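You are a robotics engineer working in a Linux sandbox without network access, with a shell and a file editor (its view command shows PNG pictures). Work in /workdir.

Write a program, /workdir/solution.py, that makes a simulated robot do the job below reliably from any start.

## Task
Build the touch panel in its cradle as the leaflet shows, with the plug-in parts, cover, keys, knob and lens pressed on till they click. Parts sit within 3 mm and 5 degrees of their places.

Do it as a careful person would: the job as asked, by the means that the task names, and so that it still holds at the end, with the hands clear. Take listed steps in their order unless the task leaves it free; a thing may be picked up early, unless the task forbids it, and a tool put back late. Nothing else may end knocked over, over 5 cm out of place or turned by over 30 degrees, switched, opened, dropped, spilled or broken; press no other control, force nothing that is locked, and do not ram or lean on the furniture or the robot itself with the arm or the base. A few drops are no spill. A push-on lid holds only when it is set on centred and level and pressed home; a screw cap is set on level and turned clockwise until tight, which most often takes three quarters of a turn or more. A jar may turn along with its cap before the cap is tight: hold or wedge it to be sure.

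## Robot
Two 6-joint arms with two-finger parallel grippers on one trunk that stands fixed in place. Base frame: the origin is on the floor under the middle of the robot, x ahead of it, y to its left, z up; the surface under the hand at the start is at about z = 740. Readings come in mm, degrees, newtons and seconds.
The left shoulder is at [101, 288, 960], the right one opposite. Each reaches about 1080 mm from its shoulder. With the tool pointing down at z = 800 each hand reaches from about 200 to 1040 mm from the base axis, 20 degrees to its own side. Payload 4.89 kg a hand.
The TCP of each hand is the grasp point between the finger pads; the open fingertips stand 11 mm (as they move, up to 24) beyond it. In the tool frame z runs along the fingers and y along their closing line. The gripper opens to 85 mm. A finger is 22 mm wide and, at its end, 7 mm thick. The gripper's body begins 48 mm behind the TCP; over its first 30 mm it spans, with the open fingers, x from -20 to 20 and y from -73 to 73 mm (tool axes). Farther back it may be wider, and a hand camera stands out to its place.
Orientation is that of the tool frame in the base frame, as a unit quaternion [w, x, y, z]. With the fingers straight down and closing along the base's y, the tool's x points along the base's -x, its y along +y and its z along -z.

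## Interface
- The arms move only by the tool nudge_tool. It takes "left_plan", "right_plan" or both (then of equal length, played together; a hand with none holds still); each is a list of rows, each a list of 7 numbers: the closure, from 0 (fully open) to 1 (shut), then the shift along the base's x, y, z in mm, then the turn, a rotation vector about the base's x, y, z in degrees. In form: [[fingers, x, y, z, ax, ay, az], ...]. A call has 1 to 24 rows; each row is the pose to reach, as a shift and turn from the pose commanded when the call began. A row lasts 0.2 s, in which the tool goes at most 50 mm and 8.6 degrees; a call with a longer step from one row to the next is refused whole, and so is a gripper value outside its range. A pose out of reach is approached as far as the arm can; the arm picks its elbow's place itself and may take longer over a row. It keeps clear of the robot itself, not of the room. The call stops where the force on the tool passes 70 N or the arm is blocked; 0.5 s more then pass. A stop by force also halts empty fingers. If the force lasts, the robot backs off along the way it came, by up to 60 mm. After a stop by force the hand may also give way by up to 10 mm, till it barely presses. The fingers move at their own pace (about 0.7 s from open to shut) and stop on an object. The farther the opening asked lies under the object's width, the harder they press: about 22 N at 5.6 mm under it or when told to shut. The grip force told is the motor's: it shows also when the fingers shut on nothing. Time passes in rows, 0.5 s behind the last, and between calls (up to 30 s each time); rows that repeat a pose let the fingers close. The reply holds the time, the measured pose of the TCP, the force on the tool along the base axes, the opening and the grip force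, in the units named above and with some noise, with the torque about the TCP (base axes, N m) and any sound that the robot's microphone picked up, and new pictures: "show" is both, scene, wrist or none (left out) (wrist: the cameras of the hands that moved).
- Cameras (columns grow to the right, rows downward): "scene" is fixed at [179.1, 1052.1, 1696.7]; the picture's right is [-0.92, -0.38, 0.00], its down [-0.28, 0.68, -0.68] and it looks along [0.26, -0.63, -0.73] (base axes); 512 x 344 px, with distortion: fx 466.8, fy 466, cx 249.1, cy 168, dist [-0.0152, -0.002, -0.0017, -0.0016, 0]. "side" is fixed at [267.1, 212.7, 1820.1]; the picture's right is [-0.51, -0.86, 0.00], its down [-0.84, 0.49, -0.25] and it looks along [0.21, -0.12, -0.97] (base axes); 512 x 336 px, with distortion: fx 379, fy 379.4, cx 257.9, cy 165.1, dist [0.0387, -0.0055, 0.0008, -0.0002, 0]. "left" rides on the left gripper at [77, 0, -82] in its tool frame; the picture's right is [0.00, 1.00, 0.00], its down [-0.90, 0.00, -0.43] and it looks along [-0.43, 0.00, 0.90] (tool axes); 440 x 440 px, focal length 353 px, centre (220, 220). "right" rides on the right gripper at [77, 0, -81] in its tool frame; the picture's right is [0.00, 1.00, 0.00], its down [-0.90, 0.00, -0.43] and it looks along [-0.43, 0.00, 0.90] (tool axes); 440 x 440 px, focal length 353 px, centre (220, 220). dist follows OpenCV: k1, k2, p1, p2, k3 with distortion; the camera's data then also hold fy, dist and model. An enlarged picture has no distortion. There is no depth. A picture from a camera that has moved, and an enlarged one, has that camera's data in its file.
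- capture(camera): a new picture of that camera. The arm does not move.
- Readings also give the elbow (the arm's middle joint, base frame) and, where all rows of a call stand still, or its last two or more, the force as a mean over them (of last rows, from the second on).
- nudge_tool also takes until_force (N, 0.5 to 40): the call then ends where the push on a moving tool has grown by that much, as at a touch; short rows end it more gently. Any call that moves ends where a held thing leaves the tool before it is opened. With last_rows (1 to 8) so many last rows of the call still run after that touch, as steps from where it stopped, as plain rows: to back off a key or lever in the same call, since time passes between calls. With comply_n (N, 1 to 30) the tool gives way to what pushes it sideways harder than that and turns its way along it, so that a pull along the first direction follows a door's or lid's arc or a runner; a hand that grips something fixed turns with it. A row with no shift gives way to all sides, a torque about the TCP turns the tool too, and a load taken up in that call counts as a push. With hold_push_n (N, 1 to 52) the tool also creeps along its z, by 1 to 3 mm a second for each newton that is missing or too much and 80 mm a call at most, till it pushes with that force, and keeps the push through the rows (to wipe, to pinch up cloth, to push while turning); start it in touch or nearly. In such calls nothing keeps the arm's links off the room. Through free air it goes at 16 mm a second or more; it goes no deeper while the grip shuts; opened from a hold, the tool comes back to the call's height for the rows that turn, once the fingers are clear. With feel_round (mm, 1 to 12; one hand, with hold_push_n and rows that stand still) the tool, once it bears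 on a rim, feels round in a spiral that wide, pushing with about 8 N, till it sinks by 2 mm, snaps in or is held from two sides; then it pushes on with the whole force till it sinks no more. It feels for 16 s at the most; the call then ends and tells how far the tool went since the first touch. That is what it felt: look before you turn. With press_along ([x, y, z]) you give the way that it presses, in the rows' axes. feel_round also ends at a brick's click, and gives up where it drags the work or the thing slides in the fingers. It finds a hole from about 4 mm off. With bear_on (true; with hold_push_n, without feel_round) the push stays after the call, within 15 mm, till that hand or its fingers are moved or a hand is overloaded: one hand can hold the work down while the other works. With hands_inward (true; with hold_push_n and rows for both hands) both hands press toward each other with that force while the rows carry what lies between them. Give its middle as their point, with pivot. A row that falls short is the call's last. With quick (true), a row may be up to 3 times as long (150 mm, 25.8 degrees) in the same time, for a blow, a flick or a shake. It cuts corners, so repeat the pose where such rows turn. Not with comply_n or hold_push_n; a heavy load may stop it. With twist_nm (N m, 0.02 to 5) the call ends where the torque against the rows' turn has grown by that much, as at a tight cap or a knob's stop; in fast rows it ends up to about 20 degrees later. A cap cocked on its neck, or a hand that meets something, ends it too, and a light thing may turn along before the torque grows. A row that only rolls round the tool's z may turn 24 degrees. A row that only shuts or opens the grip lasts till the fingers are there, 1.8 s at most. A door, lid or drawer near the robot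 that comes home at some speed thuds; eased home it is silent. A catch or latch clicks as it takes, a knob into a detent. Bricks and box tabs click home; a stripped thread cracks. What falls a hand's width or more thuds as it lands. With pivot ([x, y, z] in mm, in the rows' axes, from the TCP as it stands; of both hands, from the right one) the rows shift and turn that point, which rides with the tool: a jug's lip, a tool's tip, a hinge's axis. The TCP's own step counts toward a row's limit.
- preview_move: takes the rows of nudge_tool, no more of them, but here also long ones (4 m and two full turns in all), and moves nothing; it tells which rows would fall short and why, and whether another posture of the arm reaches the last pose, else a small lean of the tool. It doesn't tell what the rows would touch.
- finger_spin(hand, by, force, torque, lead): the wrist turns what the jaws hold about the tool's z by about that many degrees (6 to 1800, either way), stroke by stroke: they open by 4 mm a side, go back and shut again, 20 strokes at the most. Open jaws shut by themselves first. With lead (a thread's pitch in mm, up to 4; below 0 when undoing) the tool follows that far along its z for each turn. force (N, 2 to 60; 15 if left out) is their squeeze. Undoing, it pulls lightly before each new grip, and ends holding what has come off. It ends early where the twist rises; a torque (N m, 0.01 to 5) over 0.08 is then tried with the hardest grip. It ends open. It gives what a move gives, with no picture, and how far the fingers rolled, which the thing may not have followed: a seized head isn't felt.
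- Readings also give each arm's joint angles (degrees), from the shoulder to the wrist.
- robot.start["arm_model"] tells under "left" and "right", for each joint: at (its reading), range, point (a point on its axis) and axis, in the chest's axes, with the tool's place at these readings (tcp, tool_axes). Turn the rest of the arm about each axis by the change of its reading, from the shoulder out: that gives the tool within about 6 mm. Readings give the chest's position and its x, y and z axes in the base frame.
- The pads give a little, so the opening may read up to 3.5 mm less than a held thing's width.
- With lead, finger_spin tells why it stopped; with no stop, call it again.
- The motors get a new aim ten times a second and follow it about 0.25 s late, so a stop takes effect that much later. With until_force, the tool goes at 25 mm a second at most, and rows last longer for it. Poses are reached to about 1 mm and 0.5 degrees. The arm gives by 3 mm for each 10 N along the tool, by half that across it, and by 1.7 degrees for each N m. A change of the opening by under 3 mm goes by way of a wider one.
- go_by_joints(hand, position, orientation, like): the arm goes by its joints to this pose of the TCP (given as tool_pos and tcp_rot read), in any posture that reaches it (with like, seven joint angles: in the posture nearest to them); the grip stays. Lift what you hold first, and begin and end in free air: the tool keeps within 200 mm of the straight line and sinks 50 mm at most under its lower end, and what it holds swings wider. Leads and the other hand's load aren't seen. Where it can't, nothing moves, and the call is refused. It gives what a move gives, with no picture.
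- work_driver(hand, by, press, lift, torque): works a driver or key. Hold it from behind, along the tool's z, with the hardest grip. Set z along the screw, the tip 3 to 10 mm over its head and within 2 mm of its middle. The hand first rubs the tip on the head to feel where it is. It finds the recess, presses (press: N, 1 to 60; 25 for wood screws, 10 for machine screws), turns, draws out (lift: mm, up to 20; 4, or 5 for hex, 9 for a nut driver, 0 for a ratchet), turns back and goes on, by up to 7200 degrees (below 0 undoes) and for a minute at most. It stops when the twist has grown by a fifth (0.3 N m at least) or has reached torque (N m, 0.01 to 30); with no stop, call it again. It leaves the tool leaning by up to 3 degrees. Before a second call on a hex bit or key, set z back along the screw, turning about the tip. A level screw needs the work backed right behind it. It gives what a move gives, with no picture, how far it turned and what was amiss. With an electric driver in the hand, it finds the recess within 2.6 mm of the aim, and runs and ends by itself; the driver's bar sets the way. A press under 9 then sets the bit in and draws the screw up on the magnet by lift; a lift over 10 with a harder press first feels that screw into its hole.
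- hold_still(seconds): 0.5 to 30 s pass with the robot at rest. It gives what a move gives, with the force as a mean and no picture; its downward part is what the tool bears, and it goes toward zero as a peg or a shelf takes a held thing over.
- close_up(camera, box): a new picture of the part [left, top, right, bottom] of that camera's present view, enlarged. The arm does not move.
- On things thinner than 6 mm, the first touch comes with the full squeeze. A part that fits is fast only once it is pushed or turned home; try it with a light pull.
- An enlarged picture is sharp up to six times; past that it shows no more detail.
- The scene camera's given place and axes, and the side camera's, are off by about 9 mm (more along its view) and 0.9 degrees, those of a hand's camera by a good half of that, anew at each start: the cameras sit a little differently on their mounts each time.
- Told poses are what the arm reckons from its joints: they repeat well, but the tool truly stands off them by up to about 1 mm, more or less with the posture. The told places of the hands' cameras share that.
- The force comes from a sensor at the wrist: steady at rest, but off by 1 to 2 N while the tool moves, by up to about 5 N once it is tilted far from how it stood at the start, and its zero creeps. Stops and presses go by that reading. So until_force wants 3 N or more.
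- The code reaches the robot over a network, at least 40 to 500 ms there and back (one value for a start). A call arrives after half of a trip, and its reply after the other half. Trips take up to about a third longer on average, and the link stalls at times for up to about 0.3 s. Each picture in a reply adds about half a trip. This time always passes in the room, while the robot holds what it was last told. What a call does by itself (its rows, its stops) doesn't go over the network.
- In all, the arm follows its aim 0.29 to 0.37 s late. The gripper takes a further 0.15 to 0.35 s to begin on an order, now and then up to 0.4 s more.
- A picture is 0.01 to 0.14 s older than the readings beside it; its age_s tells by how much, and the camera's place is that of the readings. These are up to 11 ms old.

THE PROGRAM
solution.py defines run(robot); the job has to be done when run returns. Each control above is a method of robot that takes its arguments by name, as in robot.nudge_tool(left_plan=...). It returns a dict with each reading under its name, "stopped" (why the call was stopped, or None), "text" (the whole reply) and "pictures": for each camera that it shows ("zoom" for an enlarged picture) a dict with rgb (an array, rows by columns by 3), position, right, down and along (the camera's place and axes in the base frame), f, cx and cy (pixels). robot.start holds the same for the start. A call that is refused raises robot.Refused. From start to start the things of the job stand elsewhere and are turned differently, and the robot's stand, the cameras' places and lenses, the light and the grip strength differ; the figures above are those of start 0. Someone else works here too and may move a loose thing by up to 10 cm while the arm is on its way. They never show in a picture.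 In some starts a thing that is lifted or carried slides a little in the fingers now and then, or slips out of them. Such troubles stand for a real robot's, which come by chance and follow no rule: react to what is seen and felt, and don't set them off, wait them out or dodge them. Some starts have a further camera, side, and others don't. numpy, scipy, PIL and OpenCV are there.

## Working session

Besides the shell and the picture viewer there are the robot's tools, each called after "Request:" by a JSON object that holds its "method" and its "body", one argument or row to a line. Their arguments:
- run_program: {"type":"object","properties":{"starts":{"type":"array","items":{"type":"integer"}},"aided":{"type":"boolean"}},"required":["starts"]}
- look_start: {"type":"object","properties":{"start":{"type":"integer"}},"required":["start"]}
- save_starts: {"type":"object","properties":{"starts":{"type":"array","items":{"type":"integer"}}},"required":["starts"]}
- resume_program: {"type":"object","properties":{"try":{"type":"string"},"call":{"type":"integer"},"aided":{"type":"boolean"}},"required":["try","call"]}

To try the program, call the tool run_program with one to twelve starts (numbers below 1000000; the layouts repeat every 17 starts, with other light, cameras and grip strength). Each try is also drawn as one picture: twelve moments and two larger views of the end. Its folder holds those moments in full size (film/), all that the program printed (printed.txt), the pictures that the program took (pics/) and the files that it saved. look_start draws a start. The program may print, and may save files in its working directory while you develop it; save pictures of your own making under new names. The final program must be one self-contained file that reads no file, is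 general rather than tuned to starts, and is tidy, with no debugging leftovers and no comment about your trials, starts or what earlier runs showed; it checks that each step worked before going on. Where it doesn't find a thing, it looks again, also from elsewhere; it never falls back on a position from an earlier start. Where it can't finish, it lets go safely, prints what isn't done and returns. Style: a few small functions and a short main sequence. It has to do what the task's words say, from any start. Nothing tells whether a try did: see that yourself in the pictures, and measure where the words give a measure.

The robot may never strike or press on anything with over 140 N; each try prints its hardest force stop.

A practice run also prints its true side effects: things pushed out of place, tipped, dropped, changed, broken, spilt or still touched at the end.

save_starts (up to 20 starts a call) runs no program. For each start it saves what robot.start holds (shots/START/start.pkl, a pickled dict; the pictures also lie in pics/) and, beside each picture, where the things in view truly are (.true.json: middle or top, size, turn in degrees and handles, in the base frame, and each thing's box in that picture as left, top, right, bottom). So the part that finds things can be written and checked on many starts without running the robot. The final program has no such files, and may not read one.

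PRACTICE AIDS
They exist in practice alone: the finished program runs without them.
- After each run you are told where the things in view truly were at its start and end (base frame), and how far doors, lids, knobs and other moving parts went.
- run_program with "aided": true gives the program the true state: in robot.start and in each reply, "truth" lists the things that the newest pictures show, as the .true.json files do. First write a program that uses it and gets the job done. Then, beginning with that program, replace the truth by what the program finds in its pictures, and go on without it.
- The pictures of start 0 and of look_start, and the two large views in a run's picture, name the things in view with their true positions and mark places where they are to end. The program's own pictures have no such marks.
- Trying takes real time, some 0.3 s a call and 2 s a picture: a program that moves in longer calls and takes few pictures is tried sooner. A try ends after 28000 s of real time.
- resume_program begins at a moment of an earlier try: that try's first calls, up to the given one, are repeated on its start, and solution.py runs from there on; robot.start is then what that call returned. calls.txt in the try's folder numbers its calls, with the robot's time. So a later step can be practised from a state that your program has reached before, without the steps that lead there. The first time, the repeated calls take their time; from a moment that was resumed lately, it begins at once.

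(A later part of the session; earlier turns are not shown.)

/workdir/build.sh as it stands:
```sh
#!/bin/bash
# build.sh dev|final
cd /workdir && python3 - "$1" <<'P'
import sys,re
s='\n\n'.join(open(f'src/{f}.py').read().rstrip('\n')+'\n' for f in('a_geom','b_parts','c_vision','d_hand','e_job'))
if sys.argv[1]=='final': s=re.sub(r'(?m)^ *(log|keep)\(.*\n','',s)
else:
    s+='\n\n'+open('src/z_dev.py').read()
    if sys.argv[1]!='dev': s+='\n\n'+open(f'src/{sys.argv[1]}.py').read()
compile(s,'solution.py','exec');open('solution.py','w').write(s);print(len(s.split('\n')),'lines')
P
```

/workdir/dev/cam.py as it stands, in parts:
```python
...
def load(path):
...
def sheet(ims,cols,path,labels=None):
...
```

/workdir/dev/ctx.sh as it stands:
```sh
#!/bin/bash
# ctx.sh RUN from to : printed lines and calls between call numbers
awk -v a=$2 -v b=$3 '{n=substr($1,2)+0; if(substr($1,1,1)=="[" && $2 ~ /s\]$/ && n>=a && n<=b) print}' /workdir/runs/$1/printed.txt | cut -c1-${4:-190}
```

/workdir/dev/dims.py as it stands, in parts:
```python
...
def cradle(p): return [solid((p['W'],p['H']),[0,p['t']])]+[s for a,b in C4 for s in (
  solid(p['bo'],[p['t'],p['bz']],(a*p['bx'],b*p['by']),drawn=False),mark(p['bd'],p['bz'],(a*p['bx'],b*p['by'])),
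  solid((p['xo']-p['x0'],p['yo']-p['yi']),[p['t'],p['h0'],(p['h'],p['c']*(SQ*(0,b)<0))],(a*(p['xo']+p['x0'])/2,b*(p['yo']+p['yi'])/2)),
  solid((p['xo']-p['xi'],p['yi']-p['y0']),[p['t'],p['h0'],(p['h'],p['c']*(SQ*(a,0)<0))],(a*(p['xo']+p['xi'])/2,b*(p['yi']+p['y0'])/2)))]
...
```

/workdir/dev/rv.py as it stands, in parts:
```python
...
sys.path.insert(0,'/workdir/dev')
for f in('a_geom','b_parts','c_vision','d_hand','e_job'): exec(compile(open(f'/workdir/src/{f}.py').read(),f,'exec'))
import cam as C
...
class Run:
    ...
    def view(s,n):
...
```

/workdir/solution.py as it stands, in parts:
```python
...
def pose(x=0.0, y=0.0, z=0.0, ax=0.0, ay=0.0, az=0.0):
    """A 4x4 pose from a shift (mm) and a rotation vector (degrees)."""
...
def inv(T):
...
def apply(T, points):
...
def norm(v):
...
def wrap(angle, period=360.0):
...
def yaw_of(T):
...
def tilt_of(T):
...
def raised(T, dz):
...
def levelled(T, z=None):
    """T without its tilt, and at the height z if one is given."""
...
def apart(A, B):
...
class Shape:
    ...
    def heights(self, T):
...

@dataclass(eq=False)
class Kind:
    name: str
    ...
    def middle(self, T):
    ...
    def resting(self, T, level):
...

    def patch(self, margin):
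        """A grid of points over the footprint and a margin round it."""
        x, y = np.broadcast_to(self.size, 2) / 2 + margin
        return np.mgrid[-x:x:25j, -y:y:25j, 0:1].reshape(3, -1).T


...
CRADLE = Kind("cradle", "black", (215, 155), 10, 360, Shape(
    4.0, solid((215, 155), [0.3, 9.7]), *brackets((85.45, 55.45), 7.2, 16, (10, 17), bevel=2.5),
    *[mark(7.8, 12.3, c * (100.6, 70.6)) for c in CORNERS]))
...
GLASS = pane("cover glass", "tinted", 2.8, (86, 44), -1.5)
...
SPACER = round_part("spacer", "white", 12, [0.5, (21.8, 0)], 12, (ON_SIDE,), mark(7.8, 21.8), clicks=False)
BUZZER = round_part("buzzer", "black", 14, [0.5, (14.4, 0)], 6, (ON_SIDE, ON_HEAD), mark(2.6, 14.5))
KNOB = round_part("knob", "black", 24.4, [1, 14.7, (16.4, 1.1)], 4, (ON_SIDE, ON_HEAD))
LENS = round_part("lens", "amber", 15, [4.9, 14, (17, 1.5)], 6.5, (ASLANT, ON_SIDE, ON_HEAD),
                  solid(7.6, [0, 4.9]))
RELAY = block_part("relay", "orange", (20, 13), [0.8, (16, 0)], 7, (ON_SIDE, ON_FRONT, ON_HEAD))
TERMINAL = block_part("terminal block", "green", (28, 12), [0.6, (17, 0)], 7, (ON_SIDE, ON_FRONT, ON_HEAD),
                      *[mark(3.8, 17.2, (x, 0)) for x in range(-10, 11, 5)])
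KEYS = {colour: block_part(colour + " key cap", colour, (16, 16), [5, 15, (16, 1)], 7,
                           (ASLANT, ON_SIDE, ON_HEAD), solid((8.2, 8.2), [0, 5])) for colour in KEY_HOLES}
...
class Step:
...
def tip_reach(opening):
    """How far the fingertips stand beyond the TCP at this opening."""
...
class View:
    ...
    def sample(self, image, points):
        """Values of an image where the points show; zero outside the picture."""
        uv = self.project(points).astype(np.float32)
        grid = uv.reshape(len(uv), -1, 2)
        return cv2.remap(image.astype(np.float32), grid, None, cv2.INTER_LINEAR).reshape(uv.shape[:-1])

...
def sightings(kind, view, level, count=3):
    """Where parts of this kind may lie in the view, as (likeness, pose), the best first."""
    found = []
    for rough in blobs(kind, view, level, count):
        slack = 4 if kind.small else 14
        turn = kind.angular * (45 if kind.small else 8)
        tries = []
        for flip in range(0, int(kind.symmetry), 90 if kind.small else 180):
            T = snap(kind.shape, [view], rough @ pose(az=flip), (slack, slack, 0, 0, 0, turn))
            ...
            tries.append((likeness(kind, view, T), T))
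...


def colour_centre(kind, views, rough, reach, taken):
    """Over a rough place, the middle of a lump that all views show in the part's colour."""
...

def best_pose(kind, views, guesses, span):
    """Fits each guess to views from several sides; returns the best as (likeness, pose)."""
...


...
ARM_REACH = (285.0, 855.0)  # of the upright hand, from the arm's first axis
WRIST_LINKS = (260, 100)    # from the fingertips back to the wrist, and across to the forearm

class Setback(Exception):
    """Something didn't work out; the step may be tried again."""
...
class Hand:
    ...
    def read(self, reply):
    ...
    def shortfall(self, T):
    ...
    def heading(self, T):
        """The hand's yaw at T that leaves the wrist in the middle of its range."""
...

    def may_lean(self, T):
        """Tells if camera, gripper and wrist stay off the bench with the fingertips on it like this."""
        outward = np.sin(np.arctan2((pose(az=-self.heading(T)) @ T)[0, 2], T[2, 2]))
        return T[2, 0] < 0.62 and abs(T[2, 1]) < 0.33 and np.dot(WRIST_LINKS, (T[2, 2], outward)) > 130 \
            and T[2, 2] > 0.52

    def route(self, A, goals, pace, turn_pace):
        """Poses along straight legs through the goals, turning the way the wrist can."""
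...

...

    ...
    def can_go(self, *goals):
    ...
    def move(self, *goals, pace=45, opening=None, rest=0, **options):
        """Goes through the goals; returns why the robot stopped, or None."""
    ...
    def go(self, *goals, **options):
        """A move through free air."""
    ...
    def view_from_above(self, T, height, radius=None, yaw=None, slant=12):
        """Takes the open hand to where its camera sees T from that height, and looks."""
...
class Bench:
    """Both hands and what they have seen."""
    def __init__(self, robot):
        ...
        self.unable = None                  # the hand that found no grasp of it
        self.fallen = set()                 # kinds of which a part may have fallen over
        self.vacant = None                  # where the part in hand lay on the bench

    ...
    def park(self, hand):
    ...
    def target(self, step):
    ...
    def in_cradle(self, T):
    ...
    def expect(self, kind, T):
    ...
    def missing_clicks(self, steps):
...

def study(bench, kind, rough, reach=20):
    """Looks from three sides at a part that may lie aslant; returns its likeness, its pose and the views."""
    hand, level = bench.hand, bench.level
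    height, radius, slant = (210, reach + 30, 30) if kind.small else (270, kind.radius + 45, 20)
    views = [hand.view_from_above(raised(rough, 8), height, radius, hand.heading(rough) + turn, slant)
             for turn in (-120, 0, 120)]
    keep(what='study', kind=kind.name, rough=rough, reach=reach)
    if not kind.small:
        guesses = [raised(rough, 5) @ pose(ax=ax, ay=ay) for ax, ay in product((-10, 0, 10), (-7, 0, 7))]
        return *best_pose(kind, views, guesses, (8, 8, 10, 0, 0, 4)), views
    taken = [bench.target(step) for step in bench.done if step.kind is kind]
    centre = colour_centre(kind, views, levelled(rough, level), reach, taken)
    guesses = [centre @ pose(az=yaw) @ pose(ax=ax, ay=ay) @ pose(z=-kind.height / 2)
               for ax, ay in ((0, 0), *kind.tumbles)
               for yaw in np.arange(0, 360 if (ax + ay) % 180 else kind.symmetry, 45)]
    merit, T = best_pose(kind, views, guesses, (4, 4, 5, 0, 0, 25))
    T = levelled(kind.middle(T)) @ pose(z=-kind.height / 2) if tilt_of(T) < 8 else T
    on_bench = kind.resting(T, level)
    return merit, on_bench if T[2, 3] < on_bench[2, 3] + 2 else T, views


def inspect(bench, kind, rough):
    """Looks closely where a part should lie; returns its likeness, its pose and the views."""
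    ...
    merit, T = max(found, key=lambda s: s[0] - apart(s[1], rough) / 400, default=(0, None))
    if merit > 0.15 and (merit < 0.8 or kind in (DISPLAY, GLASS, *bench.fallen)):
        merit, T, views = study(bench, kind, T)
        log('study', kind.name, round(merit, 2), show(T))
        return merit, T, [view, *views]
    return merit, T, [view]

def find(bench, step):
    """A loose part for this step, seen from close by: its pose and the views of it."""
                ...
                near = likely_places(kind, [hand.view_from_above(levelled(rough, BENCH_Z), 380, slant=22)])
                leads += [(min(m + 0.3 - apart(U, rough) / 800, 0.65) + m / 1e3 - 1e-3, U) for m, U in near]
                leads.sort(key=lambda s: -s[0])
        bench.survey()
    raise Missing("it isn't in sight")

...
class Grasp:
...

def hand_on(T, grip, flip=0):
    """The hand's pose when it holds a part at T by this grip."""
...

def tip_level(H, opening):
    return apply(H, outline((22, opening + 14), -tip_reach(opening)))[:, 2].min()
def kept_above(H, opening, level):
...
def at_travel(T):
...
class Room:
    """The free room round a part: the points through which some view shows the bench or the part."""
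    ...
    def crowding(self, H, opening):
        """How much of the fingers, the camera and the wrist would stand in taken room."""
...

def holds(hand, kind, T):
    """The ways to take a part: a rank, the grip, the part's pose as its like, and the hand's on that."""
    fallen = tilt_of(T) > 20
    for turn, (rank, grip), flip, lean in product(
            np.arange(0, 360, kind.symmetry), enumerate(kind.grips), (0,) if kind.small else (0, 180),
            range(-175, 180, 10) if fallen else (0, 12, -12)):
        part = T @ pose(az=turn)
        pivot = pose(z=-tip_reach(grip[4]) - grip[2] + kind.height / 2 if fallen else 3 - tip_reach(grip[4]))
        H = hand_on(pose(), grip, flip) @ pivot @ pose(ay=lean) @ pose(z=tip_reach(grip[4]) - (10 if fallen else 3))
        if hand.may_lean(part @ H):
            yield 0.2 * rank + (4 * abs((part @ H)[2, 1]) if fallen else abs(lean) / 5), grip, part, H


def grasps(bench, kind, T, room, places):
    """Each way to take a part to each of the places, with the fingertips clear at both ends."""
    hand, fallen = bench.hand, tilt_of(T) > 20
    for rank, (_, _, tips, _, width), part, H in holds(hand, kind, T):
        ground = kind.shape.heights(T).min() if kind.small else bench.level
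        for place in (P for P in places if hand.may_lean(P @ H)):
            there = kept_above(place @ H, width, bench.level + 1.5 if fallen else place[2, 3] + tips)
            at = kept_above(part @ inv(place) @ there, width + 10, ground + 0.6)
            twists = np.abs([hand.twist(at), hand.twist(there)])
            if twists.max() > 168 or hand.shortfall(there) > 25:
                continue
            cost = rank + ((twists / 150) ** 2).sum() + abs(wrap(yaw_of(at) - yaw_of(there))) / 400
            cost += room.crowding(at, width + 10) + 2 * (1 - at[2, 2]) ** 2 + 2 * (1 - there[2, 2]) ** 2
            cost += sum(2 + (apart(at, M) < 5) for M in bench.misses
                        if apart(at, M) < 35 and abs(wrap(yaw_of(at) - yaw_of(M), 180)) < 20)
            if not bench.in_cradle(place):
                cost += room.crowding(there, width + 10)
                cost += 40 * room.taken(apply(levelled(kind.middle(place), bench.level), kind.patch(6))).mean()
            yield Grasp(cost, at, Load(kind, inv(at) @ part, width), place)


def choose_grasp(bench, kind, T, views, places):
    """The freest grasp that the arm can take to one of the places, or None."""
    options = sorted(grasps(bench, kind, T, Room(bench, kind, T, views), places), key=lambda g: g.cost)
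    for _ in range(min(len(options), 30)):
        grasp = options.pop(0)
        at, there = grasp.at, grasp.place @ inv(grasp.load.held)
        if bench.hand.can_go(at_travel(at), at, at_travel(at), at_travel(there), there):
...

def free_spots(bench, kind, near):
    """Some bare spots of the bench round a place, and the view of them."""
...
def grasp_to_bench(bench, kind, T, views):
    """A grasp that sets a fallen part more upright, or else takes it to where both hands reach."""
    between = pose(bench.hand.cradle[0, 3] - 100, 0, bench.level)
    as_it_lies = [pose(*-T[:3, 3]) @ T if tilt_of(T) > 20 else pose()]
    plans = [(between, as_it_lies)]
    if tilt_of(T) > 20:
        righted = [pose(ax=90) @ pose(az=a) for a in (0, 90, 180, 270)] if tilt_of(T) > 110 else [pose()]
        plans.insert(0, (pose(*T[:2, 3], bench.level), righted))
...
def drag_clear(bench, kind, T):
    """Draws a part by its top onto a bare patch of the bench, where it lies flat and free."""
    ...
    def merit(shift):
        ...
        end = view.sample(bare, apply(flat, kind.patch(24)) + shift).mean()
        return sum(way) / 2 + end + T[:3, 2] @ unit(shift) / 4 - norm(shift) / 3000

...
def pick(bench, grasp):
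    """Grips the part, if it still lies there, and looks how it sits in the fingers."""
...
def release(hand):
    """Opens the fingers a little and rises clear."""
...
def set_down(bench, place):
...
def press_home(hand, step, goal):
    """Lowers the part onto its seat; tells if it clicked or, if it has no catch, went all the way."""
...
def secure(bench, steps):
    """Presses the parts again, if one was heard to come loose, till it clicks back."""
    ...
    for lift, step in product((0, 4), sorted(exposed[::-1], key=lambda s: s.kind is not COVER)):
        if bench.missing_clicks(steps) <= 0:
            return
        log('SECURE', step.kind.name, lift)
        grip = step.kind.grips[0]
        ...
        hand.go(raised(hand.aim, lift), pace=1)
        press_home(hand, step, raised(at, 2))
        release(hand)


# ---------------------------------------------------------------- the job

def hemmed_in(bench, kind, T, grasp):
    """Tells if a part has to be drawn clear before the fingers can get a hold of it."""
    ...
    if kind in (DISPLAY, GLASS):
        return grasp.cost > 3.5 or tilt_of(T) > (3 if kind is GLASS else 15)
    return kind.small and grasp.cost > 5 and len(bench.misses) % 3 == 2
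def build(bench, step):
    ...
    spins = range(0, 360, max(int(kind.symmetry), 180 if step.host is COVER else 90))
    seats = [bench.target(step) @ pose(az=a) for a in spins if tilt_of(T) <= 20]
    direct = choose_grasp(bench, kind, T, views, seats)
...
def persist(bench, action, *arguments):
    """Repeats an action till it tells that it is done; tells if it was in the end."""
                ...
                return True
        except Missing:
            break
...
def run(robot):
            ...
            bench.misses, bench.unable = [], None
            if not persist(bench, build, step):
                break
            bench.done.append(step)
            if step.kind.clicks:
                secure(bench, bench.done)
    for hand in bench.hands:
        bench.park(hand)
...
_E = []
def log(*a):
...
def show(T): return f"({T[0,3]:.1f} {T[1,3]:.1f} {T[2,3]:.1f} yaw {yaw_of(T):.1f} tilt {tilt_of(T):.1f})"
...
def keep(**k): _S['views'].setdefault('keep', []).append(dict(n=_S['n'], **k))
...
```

```bash
cd /workdir && cat > dev/ed.py <<'E'
class Ed:
    def __init__(s,f): s.f='/workdir/src/'+f+'.py'; s.s=open(s.f).read()
    def sub(s,a,b):
        assert a in s.s,a; s.s=s.s.replace(a,b); open(s.f,'w').write(s.s)
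    def cut(s,a,b,new):
        i=s.s.index(a); j=s.s.index(b,i+1) if b else len(s.s); s.s=s.s[:i]+new+s.s[j:]; open(s.f,'w').write(s.s)
A,B,C,D,E=map(Ed,('a_geom','b_parts','c_vision','d_hand','e_job'))
E
python3 - <<'P'
exec(open('dev/ed.py').read())
D.sub('''@dataclass
class Load''','''class DeadEnd(Exception):
    """Something didn't work out, and another try won't mend it."""


@dataclass
class Load''')
D.cut('    def may_lean','    def route','''    def may_lean(self, T):
        """Tells if camera, gripper and wrist stay off the bench with the fingertips on it like this."""
        outward = np.sin(np.arctan2((pose(az=-self.heading(T)) @ T)[0, 2], T[2, 2]))
        return T[2, 0] < 0.62 and abs(T[2, 1]) < 0.33 and T[2, 2] > max(0.52, 0.5 - 0.38 * outward)

''')
D.cut('WRIST_LINKS','\n\n','WRIST = pose(z=242)         # in the hand\'s frame')
C.sub('image.astype(np.float32), grid','np.asarray(image, np.float32), grid')
E.sub('raise Missing(','raise DeadEnd('); E.sub('except Missing:','except DeadEnd:')
E.sub("(min(m + 0.3 - apart(U, rough) / 800, 0.65) + m / 1e3 - 1e-3, U)","(m + 0.3 - apart(U, rough) / 600, U)")
E.cut('def study(','def inspect(','''def study(bench, kind, rough, reach=20):
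    """Looks from three sides at a part that may lie aslant; returns its likeness, its pose and the views."""
    hand, level = bench.hand, bench.level
    height, radius, slant = (210, reach + 30, 30) if kind.small else (270, kind.radius + 45, 20)
    views = [hand.view_from_above(raised(rough, 8), height, radius, hand.heading(rough) + turn, slant)
             for turn in (-120, 0, 120)]
    keep(what='study', kind=kind.name, rough=rough, reach=reach)
    if kind.small:
        taken = [bench.target(step) for step in bench.done if step.kind is kind]
        guesses = kind.lies(colour_centre(kind, views, levelled(rough, level), reach, taken))
    else:
        guesses = [raised(rough, 5) @ pose(ax=ax, ay=ay) for ax, ay in product((-10, 0, 10), (-7, 0, 7))]
    merit, T = best_pose(kind, views, guesses)
    if tilt_of(T) < (8 if kind.small else 1.5):
        T = raised(levelled(kind.middle(T)), -kind.height / 2)
    on_bench = kind.resting(T, level)
    log('study', kind.name, round(merit, 2), show(T), round(T[2, 3] - on_bench[2, 3], 1))
    return merit, on_bench if T[2, 3] < on_bench[2, 3] + 2 else T, views


''')
E.sub("        log('study', kind.name, round(merit, 2), show(T))\n","")
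B.sub('''    def patch(self''','''    def lies(self, centre):
        """The ways that it may lie with its middle at that place."""
        return [centre @ pose(az=yaw) @ pose(ax=ax, ay=ay) @ pose(z=-self.height / 2)
                for ax, ay in ((0, 0), *self.tumbles)
                for yaw in np.arange(0, 360 if (ax + ay) % 180 else self.symmetry, 45)]

    def patch(self''')
C.sub('def best_pose(kind, views, guesses, span):','def best_pose(kind, views, guesses):')
C.sub('''    tries = []
    for T in guesses:''','''    tries, span = [], (4, 4, 5, 0, 0, 25) if kind.small else (8, 8, 10, 0, 0, 4)
    for T in guesses:''')
E.cut('def hand_on(','def tip_level','''def hand_on(T, grip, flip=0, lean=0):
    """The hand's pose when it holds a part at T by this grip."""
    x, y, tips, yaw, width = grip
    return T @ pose(x, y, tips + 3, az=yaw + flip) @ pose(ay=lean) @ pose(z=tip_reach(width) - 3)


def fallen(T):
    return tilt_of(T) > 20


''')
E.cut('def holds(','def free_spots','''def holds(hand, kind, T):
    """The ways to take a part: a cost, the grip, the part's pose as its like, and the hand's on that."""
    for turn, (rank, grip), flip, lean in product(
            np.arange(0, 360, kind.symmetry), enumerate(kind.grips), (0,) if kind.small else (0, 180),
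            range(-175, 180, 10) if fallen(T) else (0, 12, -12)):
        part, H = T @ pose(az=turn), hand_on(pose(), grip, flip, lean)
        if hand.may_lean(part @ H):
            yield 0.2 * rank + (8 * abs((part @ H)[2, 1]) if fallen(T) else abs(lean) / 5), grip, part, H


def strain(hand, H):
    """How awkward a pose of the hand is for its arm."""
    twist, beyond = abs(hand.twist(H)), hand.shortfall(H @ WRIST)
    return np.inf if twist > 168 or beyond > 25 else (twist / 150) ** 2 + beyond / 8 + 2 * (1 - H[2, 2]) ** 2


def grasps(bench, kind, T, room, places):
    """Each way to take a part to each of the places, with the fingertips clear at both ends."""
    hand, ground = bench.hand, kind.shape.heights(T).min() if kind.small else bench.level
    for (cost, (*_, tips, _, width), part, H), place in product(holds(hand, kind, T), places):
        if not hand.may_lean(place @ H):
            continue
        there = kept_above(place @ H, width, bench.level + 1.5 if fallen(T) else place[2, 3] + tips)
        at = kept_above(part @ inv(place) @ there, width + 10, ground + 0.6)
        cost += strain(hand, at) + strain(hand, there) + abs(wrap(yaw_of(at) - yaw_of(there))) / 400
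        if np.isfinite(cost):
            cost += room.crowding(at, width + 10)
            cost += sum(2 + (apart(at, M) < 5) for M in bench.misses
                        if apart(at, M) < 35 and abs(wrap(yaw_of(at) - yaw_of(M), 180)) < 20)
            if not bench.in_cradle(place):
                patch = apply(levelled(kind.middle(place), bench.level), kind.patch(6))
                cost += room.crowding(there, width + 10) + 40 * room.taken(patch).mean()
            yield Grasp(cost, at, Load(kind, inv(at) @ part, width), place)


def choose_grasp(bench, kind, T, views, places):
    """The freest grasp that the arm can take to one of the places, or None."""
    options, refused = list(grasps(bench, kind, T, Room(bench, kind, T, views), places)), []
    while options and len(refused) < 30:
        options.sort(key=lambda g: g.cost + 0.3 * sum(g.at[:3, 2] @ H[:3, 2] > 0.995 for H in refused))
        grasp = options.pop(0)
        at, there = grasp.at, grasp.place @ inv(grasp.load.held)
        if bench.hand.can_go(at_travel(at), at, at_travel(at), at_travel(there), there):
            log('grasp', bench.hand.name, round(grasp.cost, 2), show(at), show(there), grasp.load.width, len(refused))
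            return grasp
        refused.append(at)
    return None


''')
E.sub('if tilt_of(T) > 20 else pose()','if fallen(T) else pose()');E.sub('    if tilt_of(T) > 20:\n','    if fallen(T):\n');E.sub('if tilt_of(T) <= 20]','if not fallen(T)]')
E.sub("        return grasp.cost > 3.5 or tilt_of(T) > (3 if kind is GLASS else 15)","        return grasp.cost > 3.5 or tip_level(inv(grasp.load.held), grasp.load.width) > kind.height - 3.6")
E.sub("- norm(shift) / 3000","- norm(shift) / 3000 - hand.shortfall(pose(*shift) @ flat) / 300")
E.sub('''        if bench.missing_clicks(steps) <= 0:
            return
''','''        if bench.missing_clicks(steps) <= 0:
            break
''')
E.sub('''        press_home(hand, step, raised(at, 2))
        release(hand)
''','''        press_home(hand, step, raised(at, 2))
        release(hand)
    if bench.missing_clicks(steps) > 0:
        raise DeadEnd("something came loose and doesn't click back")
    return True
''')
E.sub('''            if not persist(bench, build, step):
                break
            bench.done.append(step)
            if step.kind.clicks:
                secure(bench, bench.done)
''','''            if not (persist(bench, build, step) and persist(bench, secure, bench.done + [step])):
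                break
            bench.done.append(step)
''')
E.sub('bench.fallen','bench.upset');E.sub('self.fallen = set() ','self.upset = set()  ')
P
cat > src/x_tumble.py <<'E'
def _run(robot):
    bench = Bench(robot)
    persist(bench, find_cradle)
    rng = np.random.default_rng(int(bench.hand.cradle[0, 3] * 100))
    res = []
    for kind in (BUZZER, TERMINAL, RELAY, SPACER, KEYS[rng.choice(list(KEYS))], LENS, KNOB):
        log('=====', kind.name)
        step = Step(kind, CRADLE, pose(0, 0, 10), 5); bench.misses, bench.unable = [], None
        tilts = []
        def drop(bench):
            T, views = find(bench, step)
            g = choose_grasp(bench, kind, T, views, [T])
            if not g: raise DeadEnd
            pick(bench, g); hand = bench.hand
            hand.go(raised(hand.aim, 60)); hand.move(hand.aim @ pose(ax=rng.uniform(-25, 25), ay=rng.uniform(30, 60)), rest=1)
            at = hand.at @ hand.load.held; hand.load = None
            hand.move(hand.aim, opening=60, rest=3); hand.go(at_travel(levelled(hand.aim)))
            bench.upset.add(kind); bench.expect(kind, levelled(at, bench.level + 35)); log('dropped', show(at))
            return True
        def right(bench):
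            T, views = find(bench, step); tilts.append(round(tilt_of(T)))
            if not fallen(T): return True
            grasp = grasp_to_bench(bench, kind, T, views)
            if grasp is None:
                bench.unable = bench.hand
                raise Setback("no grasp of it is in reach")
            if hemmed_in(bench, kind, T, grasp): return drag_clear(bench, kind, T)
            pick(bench, grasp); set_down(bench, grasp.place)
        ok = persist(bench, drop) and persist(bench, right)
        res.append(f"{kind.name[:6]}{tilts}{'' if ok else 'FAIL'}")
    for hand in bench.hands: bench.park(hand)
    _E.append(' '.join(res))
E
./build.sh dev; python3 -m pyflakes solution.py 2>&1 | head
```

```text
1435 lines
python3.13: No module named pyflakes
```

```bash
cd /workdir && ./build.sh x_tumble
```

```text
1469 lines
```

Request:
{"method": "run_program", "body": {
  "starts": [0,2,9]
}}

```text
start 0: the program ran to its end; ended at 5249 s after 2757 calls; force stops 0; side effects: none; picture: runs/017_start0/film.png
truly, at the start (base frame, mm): back shell middle [631.0, 321.0, 761.0], turned -94.0 degrees; circuit board middle [440.0, 458.0, 747.0], turned -168.0 degrees; spacer middle [660.0, 136.0, 751.0], turned -57.0 degrees; spacer middle [408.0, 201.0, 751.0], turned 101.0 degrees; spacer middle [526.0, 268.0, 751.0], turned 121.0 degrees; spacer middle [351.0, 249.0, 751.0], turned 116.0 degrees; display carrier middle [503.0, -107.0, 746.0], turned 89.0 degrees; display module middle [673.0, 490.0, 748.0], turned -12.0 degrees; cover glass middle [565.0, -329.0, 748.0], turned 32.0 degrees; relay middle [333.0, 429.0, 748.0], turned 86.0 degrees; relay middle [454.0, 268.0, 748.0], turned 173.0 degrees; terminal block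 middle [342.0, -185.0, 748.0], turned 98.0 degrees; buzzer middle [508.0, 331.0, 747.0], turned -95.0 degrees; front cover middle [644.0, -150.0, 768.0], turned -89.0 degrees; green key cap middle [404.0, 47.0, 748.0], turned -8.0 degrees; yellow key cap middle [475.0, -226.0, 748.0], turned -93.0 degrees
truly, at the end (base frame, mm): 
                                                                                                                                                                                                                                                                                                                                                                                                                                                                                                                                                                                                                                                                                                                                                                                                                                                                                                                                                                                                                                                                                                                                                                                                                                                                                                                                                                                                                                                                                                                                                                                                                                                                                                                                                                                                                                                                                                                                                                                                            [430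] SETBACK it doesn't lie there any more
[681] SETBACK it doesn't lie there any more
[934] SETBACK it doesn't lie there any more
[1141] SETBACK it doesn't lie there any more
[1405] SETBACK it doesn't lie there any more
[1623] SETBACK it doesn't lie there any more
[1850] SETBACK it doesn't lie there any more
[2116] SETBACK it doesn't lie there any more
[2402] SETBACK something is in the way of the fingers
buzzer[91, 0] termin[90, 91, 93, 90, 92, 91, 90, 91, 89, 0] relay[180, 0] spacer[90, 0] green [179, 90, 90, 0] lens[89, 0] knob[0]
[2757] real 4213 cpu 1657

start 2: the program ran to its end; ended at 1512 s after 853 calls; force stops 0; side effects: none; picture: runs/017_start2/film.png
truly, at the start (base frame, mm): back shell middle [759.0, 278.0, 761.0], turned 92.0 degrees; circuit board middle [585.0, 271.0, 747.0], turned 79.0 degrees; spacer middle [581.0, 406.0, 751.0], turned 9.0 degrees; spacer middle [674.0, 190.0, 751.0], turned 166.0 degrees; spacer middle [787.0, 22.0, 751.0], turned 98.0 degrees; spacer middle [572.0, 126.0, 751.0], turned -64.0 degrees; display carrier middle [582.0, -224.0, 746.0], turned -95.0 degrees; display module middle [727.0, 447.0, 751.0], turned -6.0 degrees; cover glass middle [689.0, -348.0, 749.0], turned -1.0 degrees; relay middle [734.0, -80.0, 748.0], turned 173.0 degrees; relay middle [620.0, -91.0, 748.0], turned 14.0 degrees; terminal block middle [774.0, -60.0, 748.0], turned 124.0 degrees; buzzer middle [543.0, -14.0, 747.0], turned -134.0 degrees; front cover middle [731.0, -209.0, 768.0], turned -97.0 degrees; green key cap middle [477.0, 8.0, 748.0], turned 130.0 degrees; yellow key cap middle [441.0, -245.0, 748.0], turned 119.0 degrees
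truly, at the end (base frame, mm): 
, 0.43, 89), (1.92, 0.41, 90), (1.92, 0.41, 91), (1.91, 0.41, 90)]
[852 1502s] study knob 0.97 (548.8 518.4 739.6 yaw -0.0 tilt 0.0) -0.2
[853 1511s] real 1137 cpu 356
                                                                                                                                                                                                                                                                                                                                                                                                                                                                                                                                                                                                                                                                                                                                                                                                                                                                                                                                                                                                                                                                                                                                                                                                                                                                                                                                                                                                                                                                                                                                                                                                                                                                                                                                                                                                                                                                                                                                                                                                                                                                                                                                                                                    [79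] SETBACK it doesn't lie there any more
[773] SETBACK something is in the way of the fingers
buzzer[0] termin[]FAIL relay[180, 90, 179, 89, 0] spacer[91, 0] red ke[52, 0] lens[89, 0] knob[177, 179, 87, 0]
[853] real 1137 cpu 356

start 9: the program ran to its end; ended at 2361 s after 1419 calls; force stops 0; side effects: none; picture: runs/017_start9/film.png
truly, at the start (base frame, mm): back shell middle [672.0, 389.0, 761.0], turned -94.0 degrees; circuit board middle [537.0, 387.0, 747.0], turned -88.0 degrees; spacer middle [408.0, 284.0, 751.0], turned 148.0 degrees; spacer middle [412.0, 179.0, 751.0], turned 146.0 degrees; spacer middle [591.0, -33.0, 751.0], turned -19.0 degrees; spacer middle [461.0, 179.0, 751.0], turned -119.0 degrees; display carrier middle [518.0, -89.0, 746.0], turned -91.0 degrees; display module middle [681.0, 553.0, 751.0], turned -3.0 degrees; cover glass middle [715.0, -280.0, 746.0], turned 11.0 degrees; relay middle [453.0, 329.0, 748.0], turned -75.0 degrees; relay middle [489.0, 139.0, 748.0], turned -168.0 degrees; terminal block middle [393.0, 346.0, 748.0], turned 171.0 degrees; buzzer middle [560.0, -276.0, 747.0], turned -176.0 degrees; front cover middle [689.0, -74.0, 768.0], turned -94.0 degrees; green key cap middle [552.0, -318.0, 748.0], turned 82.0 degrees; yellow key cap middle [579.0, -217.0, 748.0], turned 103.0 degrees
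truly, at the end (base frame, mm): 
61s] real 1760 cpu 458
                                                                                                                                                                                                                                                                                                                                                                                                                                                                                                                                                                                                                                                                                                                                                                                                                                                                                                                                                                                                                                                                                                                                                                                                                                                                                                                                                                                                                                                                                                                                                                                                                                                                                                                                                                                                                                                                                                                                                                                                                                                                                                                                                                                    [181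] SETBACK something is in the way of the fingers
[208] SETBACK something is in the way of the fingers
[812] SETBACK no grasp of it is in reach
[891] SETBACK no grasp of it is in reach
buzzer[91, 0] termin[91, 90, 91, 90, 89, 90, 90, 90, 90, 90]FAIL relay[92, 179, 90, 90, 179, 88, 0] spacer[0] yellow[180, 90, 90, 90, 0] lens[92, 89, 0] knob[]FAIL
[1419] real 1760 cpu 458
```

```bash
cd /workdir; f(){ dev/ctx.sh $1 $2 $3 150 | grep -v ">>\|held\|leads\|hover\|ref \|gripped"; }; f 017_start0 140 450 | head -50; echo; f 017_start2 110 260 | head -24
```

```text
[148 244s] dropped (353.8 -208.4 814.5 yaw 87.0 tilt 55.3)
[151 246s] inspect terminal block [(0.28, [361.1, -170.1])]
[164 261s] poses terminal block [(2.5, 0.52, 92), (2.49, 0.52, 91), (2.23, 0.46, 89), (2.18, 0.43, 91), (1.99, 0.4, 91), (1.83, 0.37, 89)]
[164 261s] study terminal block 0.52 (363.6 -161.6 751.1 yaw -11.4 tilt 92.0) 3.5
[170 281s] inspect terminal block [(0.3, [360.8, -172.5])]
[182 295s] poses terminal block [(2.67, 0.55, 92), (2.46, 0.51, 91), (2.23, 0.46, 89), (2.09, 0.42, 91), (1.99, 0.4, 91), (1.86, 0.37, 89)]
[182 295s] study terminal block 0.55 (363.7 -161.4 751.6 yaw -11.3 tilt 92.5) 3.7
[188 315s] inspect terminal block [(0.28, [404.9, 48.3])]
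[199 331s] poses terminal block [(2.69, 0.56, 93), (2.65, 0.55, 93), (2.44, 0.51, 88), (2.37, 0.5, 88), (2.12, 0.44, 93), (2.11, 0.44, 93)]
[199 331s] study terminal block 0.56 (395.5 48.7 744.9 yaw 147.2 tilt 92.6) -10.3
[202 348s] inspect terminal block [(0.24, [370.7, 482.4]), (0.2, [431.1, 491.5]), (0.19, [372.7, 461.4])]
[212 366s] poses terminal block [(1.57, 0.31, 97), (1.43, 0.28, 94), (1.39, 0.29, 90), (1.31, 0.28, 178), (1.29, 0.28, 179), (1.21, 0.25, 90)]
[212 366s] study terminal block 0.31 (388.8 485.4 771.8 yaw 10.2 tilt 96.8) 22.7
[215 378s] inspect terminal block [(0.39, [512.6, 428.9]), (0.33, [444.6, 415.2]), (0.32, [497.4, 504.5])]
[228 393s] poses terminal block [(1.18, 0.24, 94), (1.16, 0.24, 92), (1.11, 0.23, 91), (1.1, 0.23, 91), (1.09, 0.22, 91), (1.07, 0.23, 92)]
[228 393s] study terminal block 0.24 (501.7 442.9 773.1 yaw -96.3 tilt 94.4) 25.2
[231 408s] inspect terminal block [(0.34, [497.5, 502.9]), (0.29, [512.4, 429.1]), (0.26, [516.8, 447.1])]
[243 422s] poses terminal block [(1.2, 0.24, 92), (1.13, 0.23, 94), (1.1, 0.22, 91), (1.1, 0.21, 90), (1.09, 0.22, 91), (1.08, 0.22, 90)]
[243 422s] study terminal block 0.24 (497.1 446.2 782.5 yaw -81.9 tilt 92.0) 35.4
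[246 436s] inspect terminal block [(0.28, [457.9, 416.0]), (0.23, [372.6, 477.7]), (0.16, [390.0, 409.1])]
[258 451s] poses terminal block [(1.76, 0.35, 92), (1.74, 0.34, 92), (1.11, 0.23, 88), (1.1, 0.23, 93), (1.08, 0.22, 94), (1.07, 0.22, 92)]
[258 451s] study terminal block 0.35 (386.3 414.8 742.5 yaw 11.5 tilt 91.9) -4.9
[261 465s] inspect terminal block [(0.25, [497.0, 508.3]), (0.23, [518.4, 445.2]), (0.17, [434.7, 490.4])]
[273 479s] poses terminal block [(1.49, 0.3, 90), (1.49, 0.3, 91), (1.38, 0.28, 89), (1.37, 0.28, 90), (1.31, 0.27, 89), (1.31, 0.27, 90)]
[273 479s] study terminal block 0.3 (471.5 492.9 781.8 yaw 12.2 tilt 90.4) 35.2
[298 538s] inspect terminal block [(0.25, [406.8, 51.8])]
[307 554s] poses terminal block [(2.69, 0.53, 91), (2.66, 0.52, 91), (2.06, 0.43, 89), (2.01, 0.42, 89), (1.92, 0.38, 91), (1.9, 0.4, 90)]
[307 554s] study terminal block 0.53 (395.7 49.3 743.2 yaw -176.2 tilt 91.1) -11.5
[310 567s] inspect terminal block [(0.28, [362.7, -172.3])]
[323 582s] poses terminal block [(2.66, 0.55, 91), (2.63, 0.55, 90), (2.15, 0.42, 91), (2.14, 0.44, 90), (2.02, 0.4, 91), (1.8, 0.36, 90)]
[323 582s] study terminal block 0.55 (363.5 -161.4 751.6 yaw -11.3 tilt 91.1) 4.1
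[326 596s] inspect terminal block [(0.29, [386.5, 401.9]), (0.25, [365.5, 465.7]), (0.18, [375.6, 416.1])]
[336 614s] poses terminal block [(1.28, 0.26, 99), (1.22, 0.24, 92), (1.22, 0.25, 98), (1.19, 0.23, 92), (1.02, 0.22, 176), (0.95, 0.19, 91)]
[336 614s] study terminal block 0.26 (389.3 414.4 740.6 yaw -78.3 tilt 98.9) -8.5
[339 626s] inspect terminal block [(0.34, [497.5, 503.0]), (0.3, [512.5, 428.7]), (0.27, [517.9, 442.8])]
[352 642s] poses terminal block [(1.15, 0.23, 91), (1.12, 0.22, 95), (1.08, 0.23, 91), (1.08, 0.22, 89), (1.08, 0.21, 89), (1.06, 0.22, 91)]
[352 642s] study terminal block 0.23 (484.7 452.2 774.7 yaw 13.7 tilt 91.3) 27.6
[377 694s] inspect terminal block [(0.23, [464.1, 421.4]), (0.17, [511.9, 450.0]), (0.15, [509.7, 430.5])]
[386 710s] poses terminal block [(1.37, 0.28, 89), (1.35, 0.27, 91), (1.21, 0.26, 179), (1.18, 0.24, 91), (1.17, 0.23, 91), (1.15, 0.25, 180)]
[386 710s] study terminal block 0.28 (489.8 436.2 769.0 yaw -167.5 tilt 89.1) 22.5
[389 727s] inspect terminal block [(0.28, [407.1, 50.7])]
[402 741s] poses terminal block [(2.5, 0.49, 91), (2.44, 0.48, 91), (2.22, 0.46, 88), (2.18, 0.45, 89), (2.06, 0.42, 89), (1.98, 0.41, 90)]
[402 741s] study terminal block 0.49 (395.7 49.3 742.8 yaw -136.9 tilt 91.2) -12.0
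[405 753s] inspect terminal block [(0.26, [361.7, -172.4])]
[418 768s] poses terminal block [(2.59, 0.54, 90), (2.49, 0.52, 90), (2.12, 0.44, 89), (2.04, 0.41, 91), (1.95, 0.39, 90), (1.84, 0.39, 178)]
[418 768s] study terminal block 0.54 (364.0 -161.5 751.2 yaw -12.4 tilt 90.4) 3.9
[424 780s] grasp left 16.58 (357.9 -185.0 771.2 yaw 79.9 tilt 35.5) (451.6 -291.6 764.4 yaw 30.0 tilt 55.0) 28 2
[428 784s] grasp left 13.87 (364.1 -156.9 771.6 yaw 74.4 tilt 44.7) (410.9 1.8 767.6 yaw -45.6 tilt 44.7) 28 0
[430 788s] SETBACK it doesn't lie there any more
[436 795s] inspect terminal block [(0.28, [360.8, -172.5])]

[113 167s] poses buzzer [(4.35, 0.97, 0), (4.26, 0.98, 179), (1.92, 0.43, 91), (1.89, 0.43, 92), (1.79, 0.42, 90), (1.78, 0.41, 91)]
[113 167s] study buzzer 0.97 (490.1 -43.7 739.8 yaw -7.3 tilt 0.0) 0.0
[113 167s] ===== terminal block
[117 185s] inspect terminal block [(0.9, [773.6, -60.1])]
[118 185s] grasp right 6.23 (773.6 -60.1 770.5 yaw -55.5 tilt 0.0) (773.6 -60.1 770.5 yaw 124.5 tilt 0.0) 12 0
[127 202s] dropped (756.7 -47.8 807.1 yaw -60.8 tilt 41.4)
[130 203s] inspect terminal block []
[137 214s] inspect terminal block [(0.18, [627.9, 326.9]), (0.16, [629.3, 317.5]), (0.14, [570.4, 338.9])]
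[146 230s] poses terminal block [(1.2, 0.25, 91), (1.19, 0.24, 90), (1.16, 0.24, 91), (1.09, 0.22, 92), (1.06, 0.22, 89), (1.05, 0.21, 91)]
[146 230s] study terminal block 0.25 (617.8 313.7 777.6 yaw -84.1 tilt 90.9) 31.4
[149 246s] inspect terminal block [(0.21, [533.7, 214.8]), (0.16, [545.5, 203.8]), (0.12, [542.5, 261.8])]
[162 261s] poses terminal block [(1.27, 0.26, 89), (1.26, 0.25, 88), (1.25, 0.26, 90), (1.19, 0.24, 91), (1.12, 0.23, 91), (1.12, 0.23, 89)]
[162 261s] study terminal block 0.26 (539.7 226.3 774.4 yaw 79.0 tilt 89.2) 28.4
[165 276s] inspect terminal block [(0.2, [479.3, 1.2])]
[178 290s] poses terminal block [(2.29, 0.47, 92), (2.27, 0.45, 90), (2.24, 0.44, 90), (2.07, 0.42, 90), (2.04, 0.42, 90), (2.04, 0.45, 92)]
[178 290s] study terminal block 0.47 (468.2 2.7 742.3 yaw -152.9 tilt 92.0) -12.1
[181 307s] inspect terminal block [(0.19, [556.0, 339.3]), (0.17, [546.6, 300.6]), (0.14, [570.9, 338.5])]
[192 322s] poses terminal block [(1.04, 0.22, 90), (1.0, 0.21, 89), (0.99, 0.2, 91), (0.97, 0.22, 180), (0.97, 0.21, 179), (0.95, 0.19, 1)]
[192 322s] study terminal block 0.22 (564.4 320.1 779.2 yaw 73.6 tilt 90.1) 33.3
[217 379s] inspect terminal block [(0.23, [609.4, 201.0]), (0.17, [593.8, 196.0]), (0.13, [617.1, 260.5])]
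[226 394s] poses terminal block [(1.35, 0.27, 89), (1.33, 0.28, 89), (1.31, 0.26, 89), (1.28, 0.27, 91), (1.24, 0.25, 90), (1.24, 0.25, 90)]
[226 394s] study terminal block 0.27 (587.8 229.0 772.6 yaw -11.9 tilt 88.6) 26.7
[229 410s] inspect terminal block [(0.28, [481.4, 11.1])]
[242 425s] poses terminal block [(2.24, 0.44, 90), (2.19, 0.43, 92), (2.16, 0.44, 90), (2.07, 0.42, 91), (2.01, 0.41, 90), (2.01, 0.41, 92)]
```

```bash
cd /workdir && cat > dev/st.py <<'E'
"""sheet of the study views: st.py COLS SIZE RUN n n ... (n = call number of the study's last view)"""
exec(open('/workdir/dev/rv.py').read().split("if __name__")[0])
ims=[];lab=[];cols=int(sys.argv[1]);size=int(sys.argv[2])
for a in sys.argv[3:]:
    if 'start' in a: r=Run(a);continue
    for n in [n for n in r.ns if n<=int(a)][-3:]:
        ims.append(cv2.resize(r.view(n).rgb[90:350,90:350],(size,size),interpolation=cv2.INTER_AREA));lab.append(f'{r.name[9:]}:{n}')
C.sheet(ims,cols,'/workdir/view/s.png',lab)
E
for r in 0 2 9; do dev/ctx.sh 017_start$r 0 9999 | grep "study" | awk -v r=$r '{for(i=1;i<=NF;i++) if($i ~ /^0\.[0-9]+$/ && $(i+1) ~ /^\(/) m=$i; if (m>0.6) printf "%s%s %s %s %s|", r,$1,substr($4,1,4),m,$(NF-1)}'; echo; done
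```

```text
0[98 buzz 0.9 91.2)|0[130 buzz 0.95 0.0)|0[2361 term 0.97 0.0)|0[2393 rela 0.97 179.6)|0[2426 rela 0.99 0.0)|0[2452 spac 0.95 90.4)|0[2493 spac 0.92 0.0)|0[2526 gree 0.91 179.1)|0[2561 gree 0.92 90.2)|0[2626 gree 0.93 90.0)|0[2659 gree 0.96 0.0)|0[2685 lens 0.91 89.1)|0[2718 lens 0.98 0.0)|0[2756 knob 0.9 0.0)|
2[113 buzz 0.97 0.0)|2[425 rela 0.98 179.8)|2[458 rela 0.96 89.9)|2[494 rela 0.96 179.4)|2[527 rela 0.97 89.2)|2[559 rela 0.99 0.0)|2[585 spac 0.86 91.4)|2[617 spac 0.86 0.0)|2[643 red 0.94 51.7)|2[674 red 0.88 0.0)|2[699 lens 0.93 89.3)|2[731 lens 0.98 0.0)|2[764 knob 0.97 177.2)|2[788 knob 0.93 179.1)|2[820 knob 0.91 86.6)|2[852 knob 0.97 0.0)|
9[101 buzz 0.91 91.3)|9[143 buzz 0.96 0.0)|9[172 term 0.96 91.4)|9[196 term 0.95 90.5)|9[223 term 0.92 90.8)|9[252 term 0.97 89.9)|9[280 term 0.98 89.4)|9[308 term 0.97 90.0)|9[336 term 0.98 89.6)|9[364 term 0.99 89.9)|9[392 term 0.98 89.9)|9[421 term 0.98 89.7)|9[463 rela 0.9 91.8)|9[496 rela 0.9 179.0)|9[529 rela 0.91 89.6)|9[565 rela 0.91 90.3)|9[597 rela 0.98 179.0)|9[633 rela 0.97 88.5)|9[666 rela 0.99 0.0)|9[708 spac 0.85 0.0)|9[736 yell 0.95 179.8)|9[772 yell 0.89 90.0)|9[828 yell 0.92 89.9)|9[910 yell 0.89 89.7)|9[977 yell 0.84 0.0)|9[990 lens 0.95 0.0)|9[1019 lens 0.62 91.9)|9[1075 lens 0.61 92.0)|9[1108 lens 0.93 89.4)|9[1140 lens 0.94 0.0)|
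```

```bash
cd /workdir && python3 dev/st.py 6 230 017_start0 98 164 2393 2426 017_start2 425 458 559 764 017_start9 172 252 463 529
```

```text
(no output)
```

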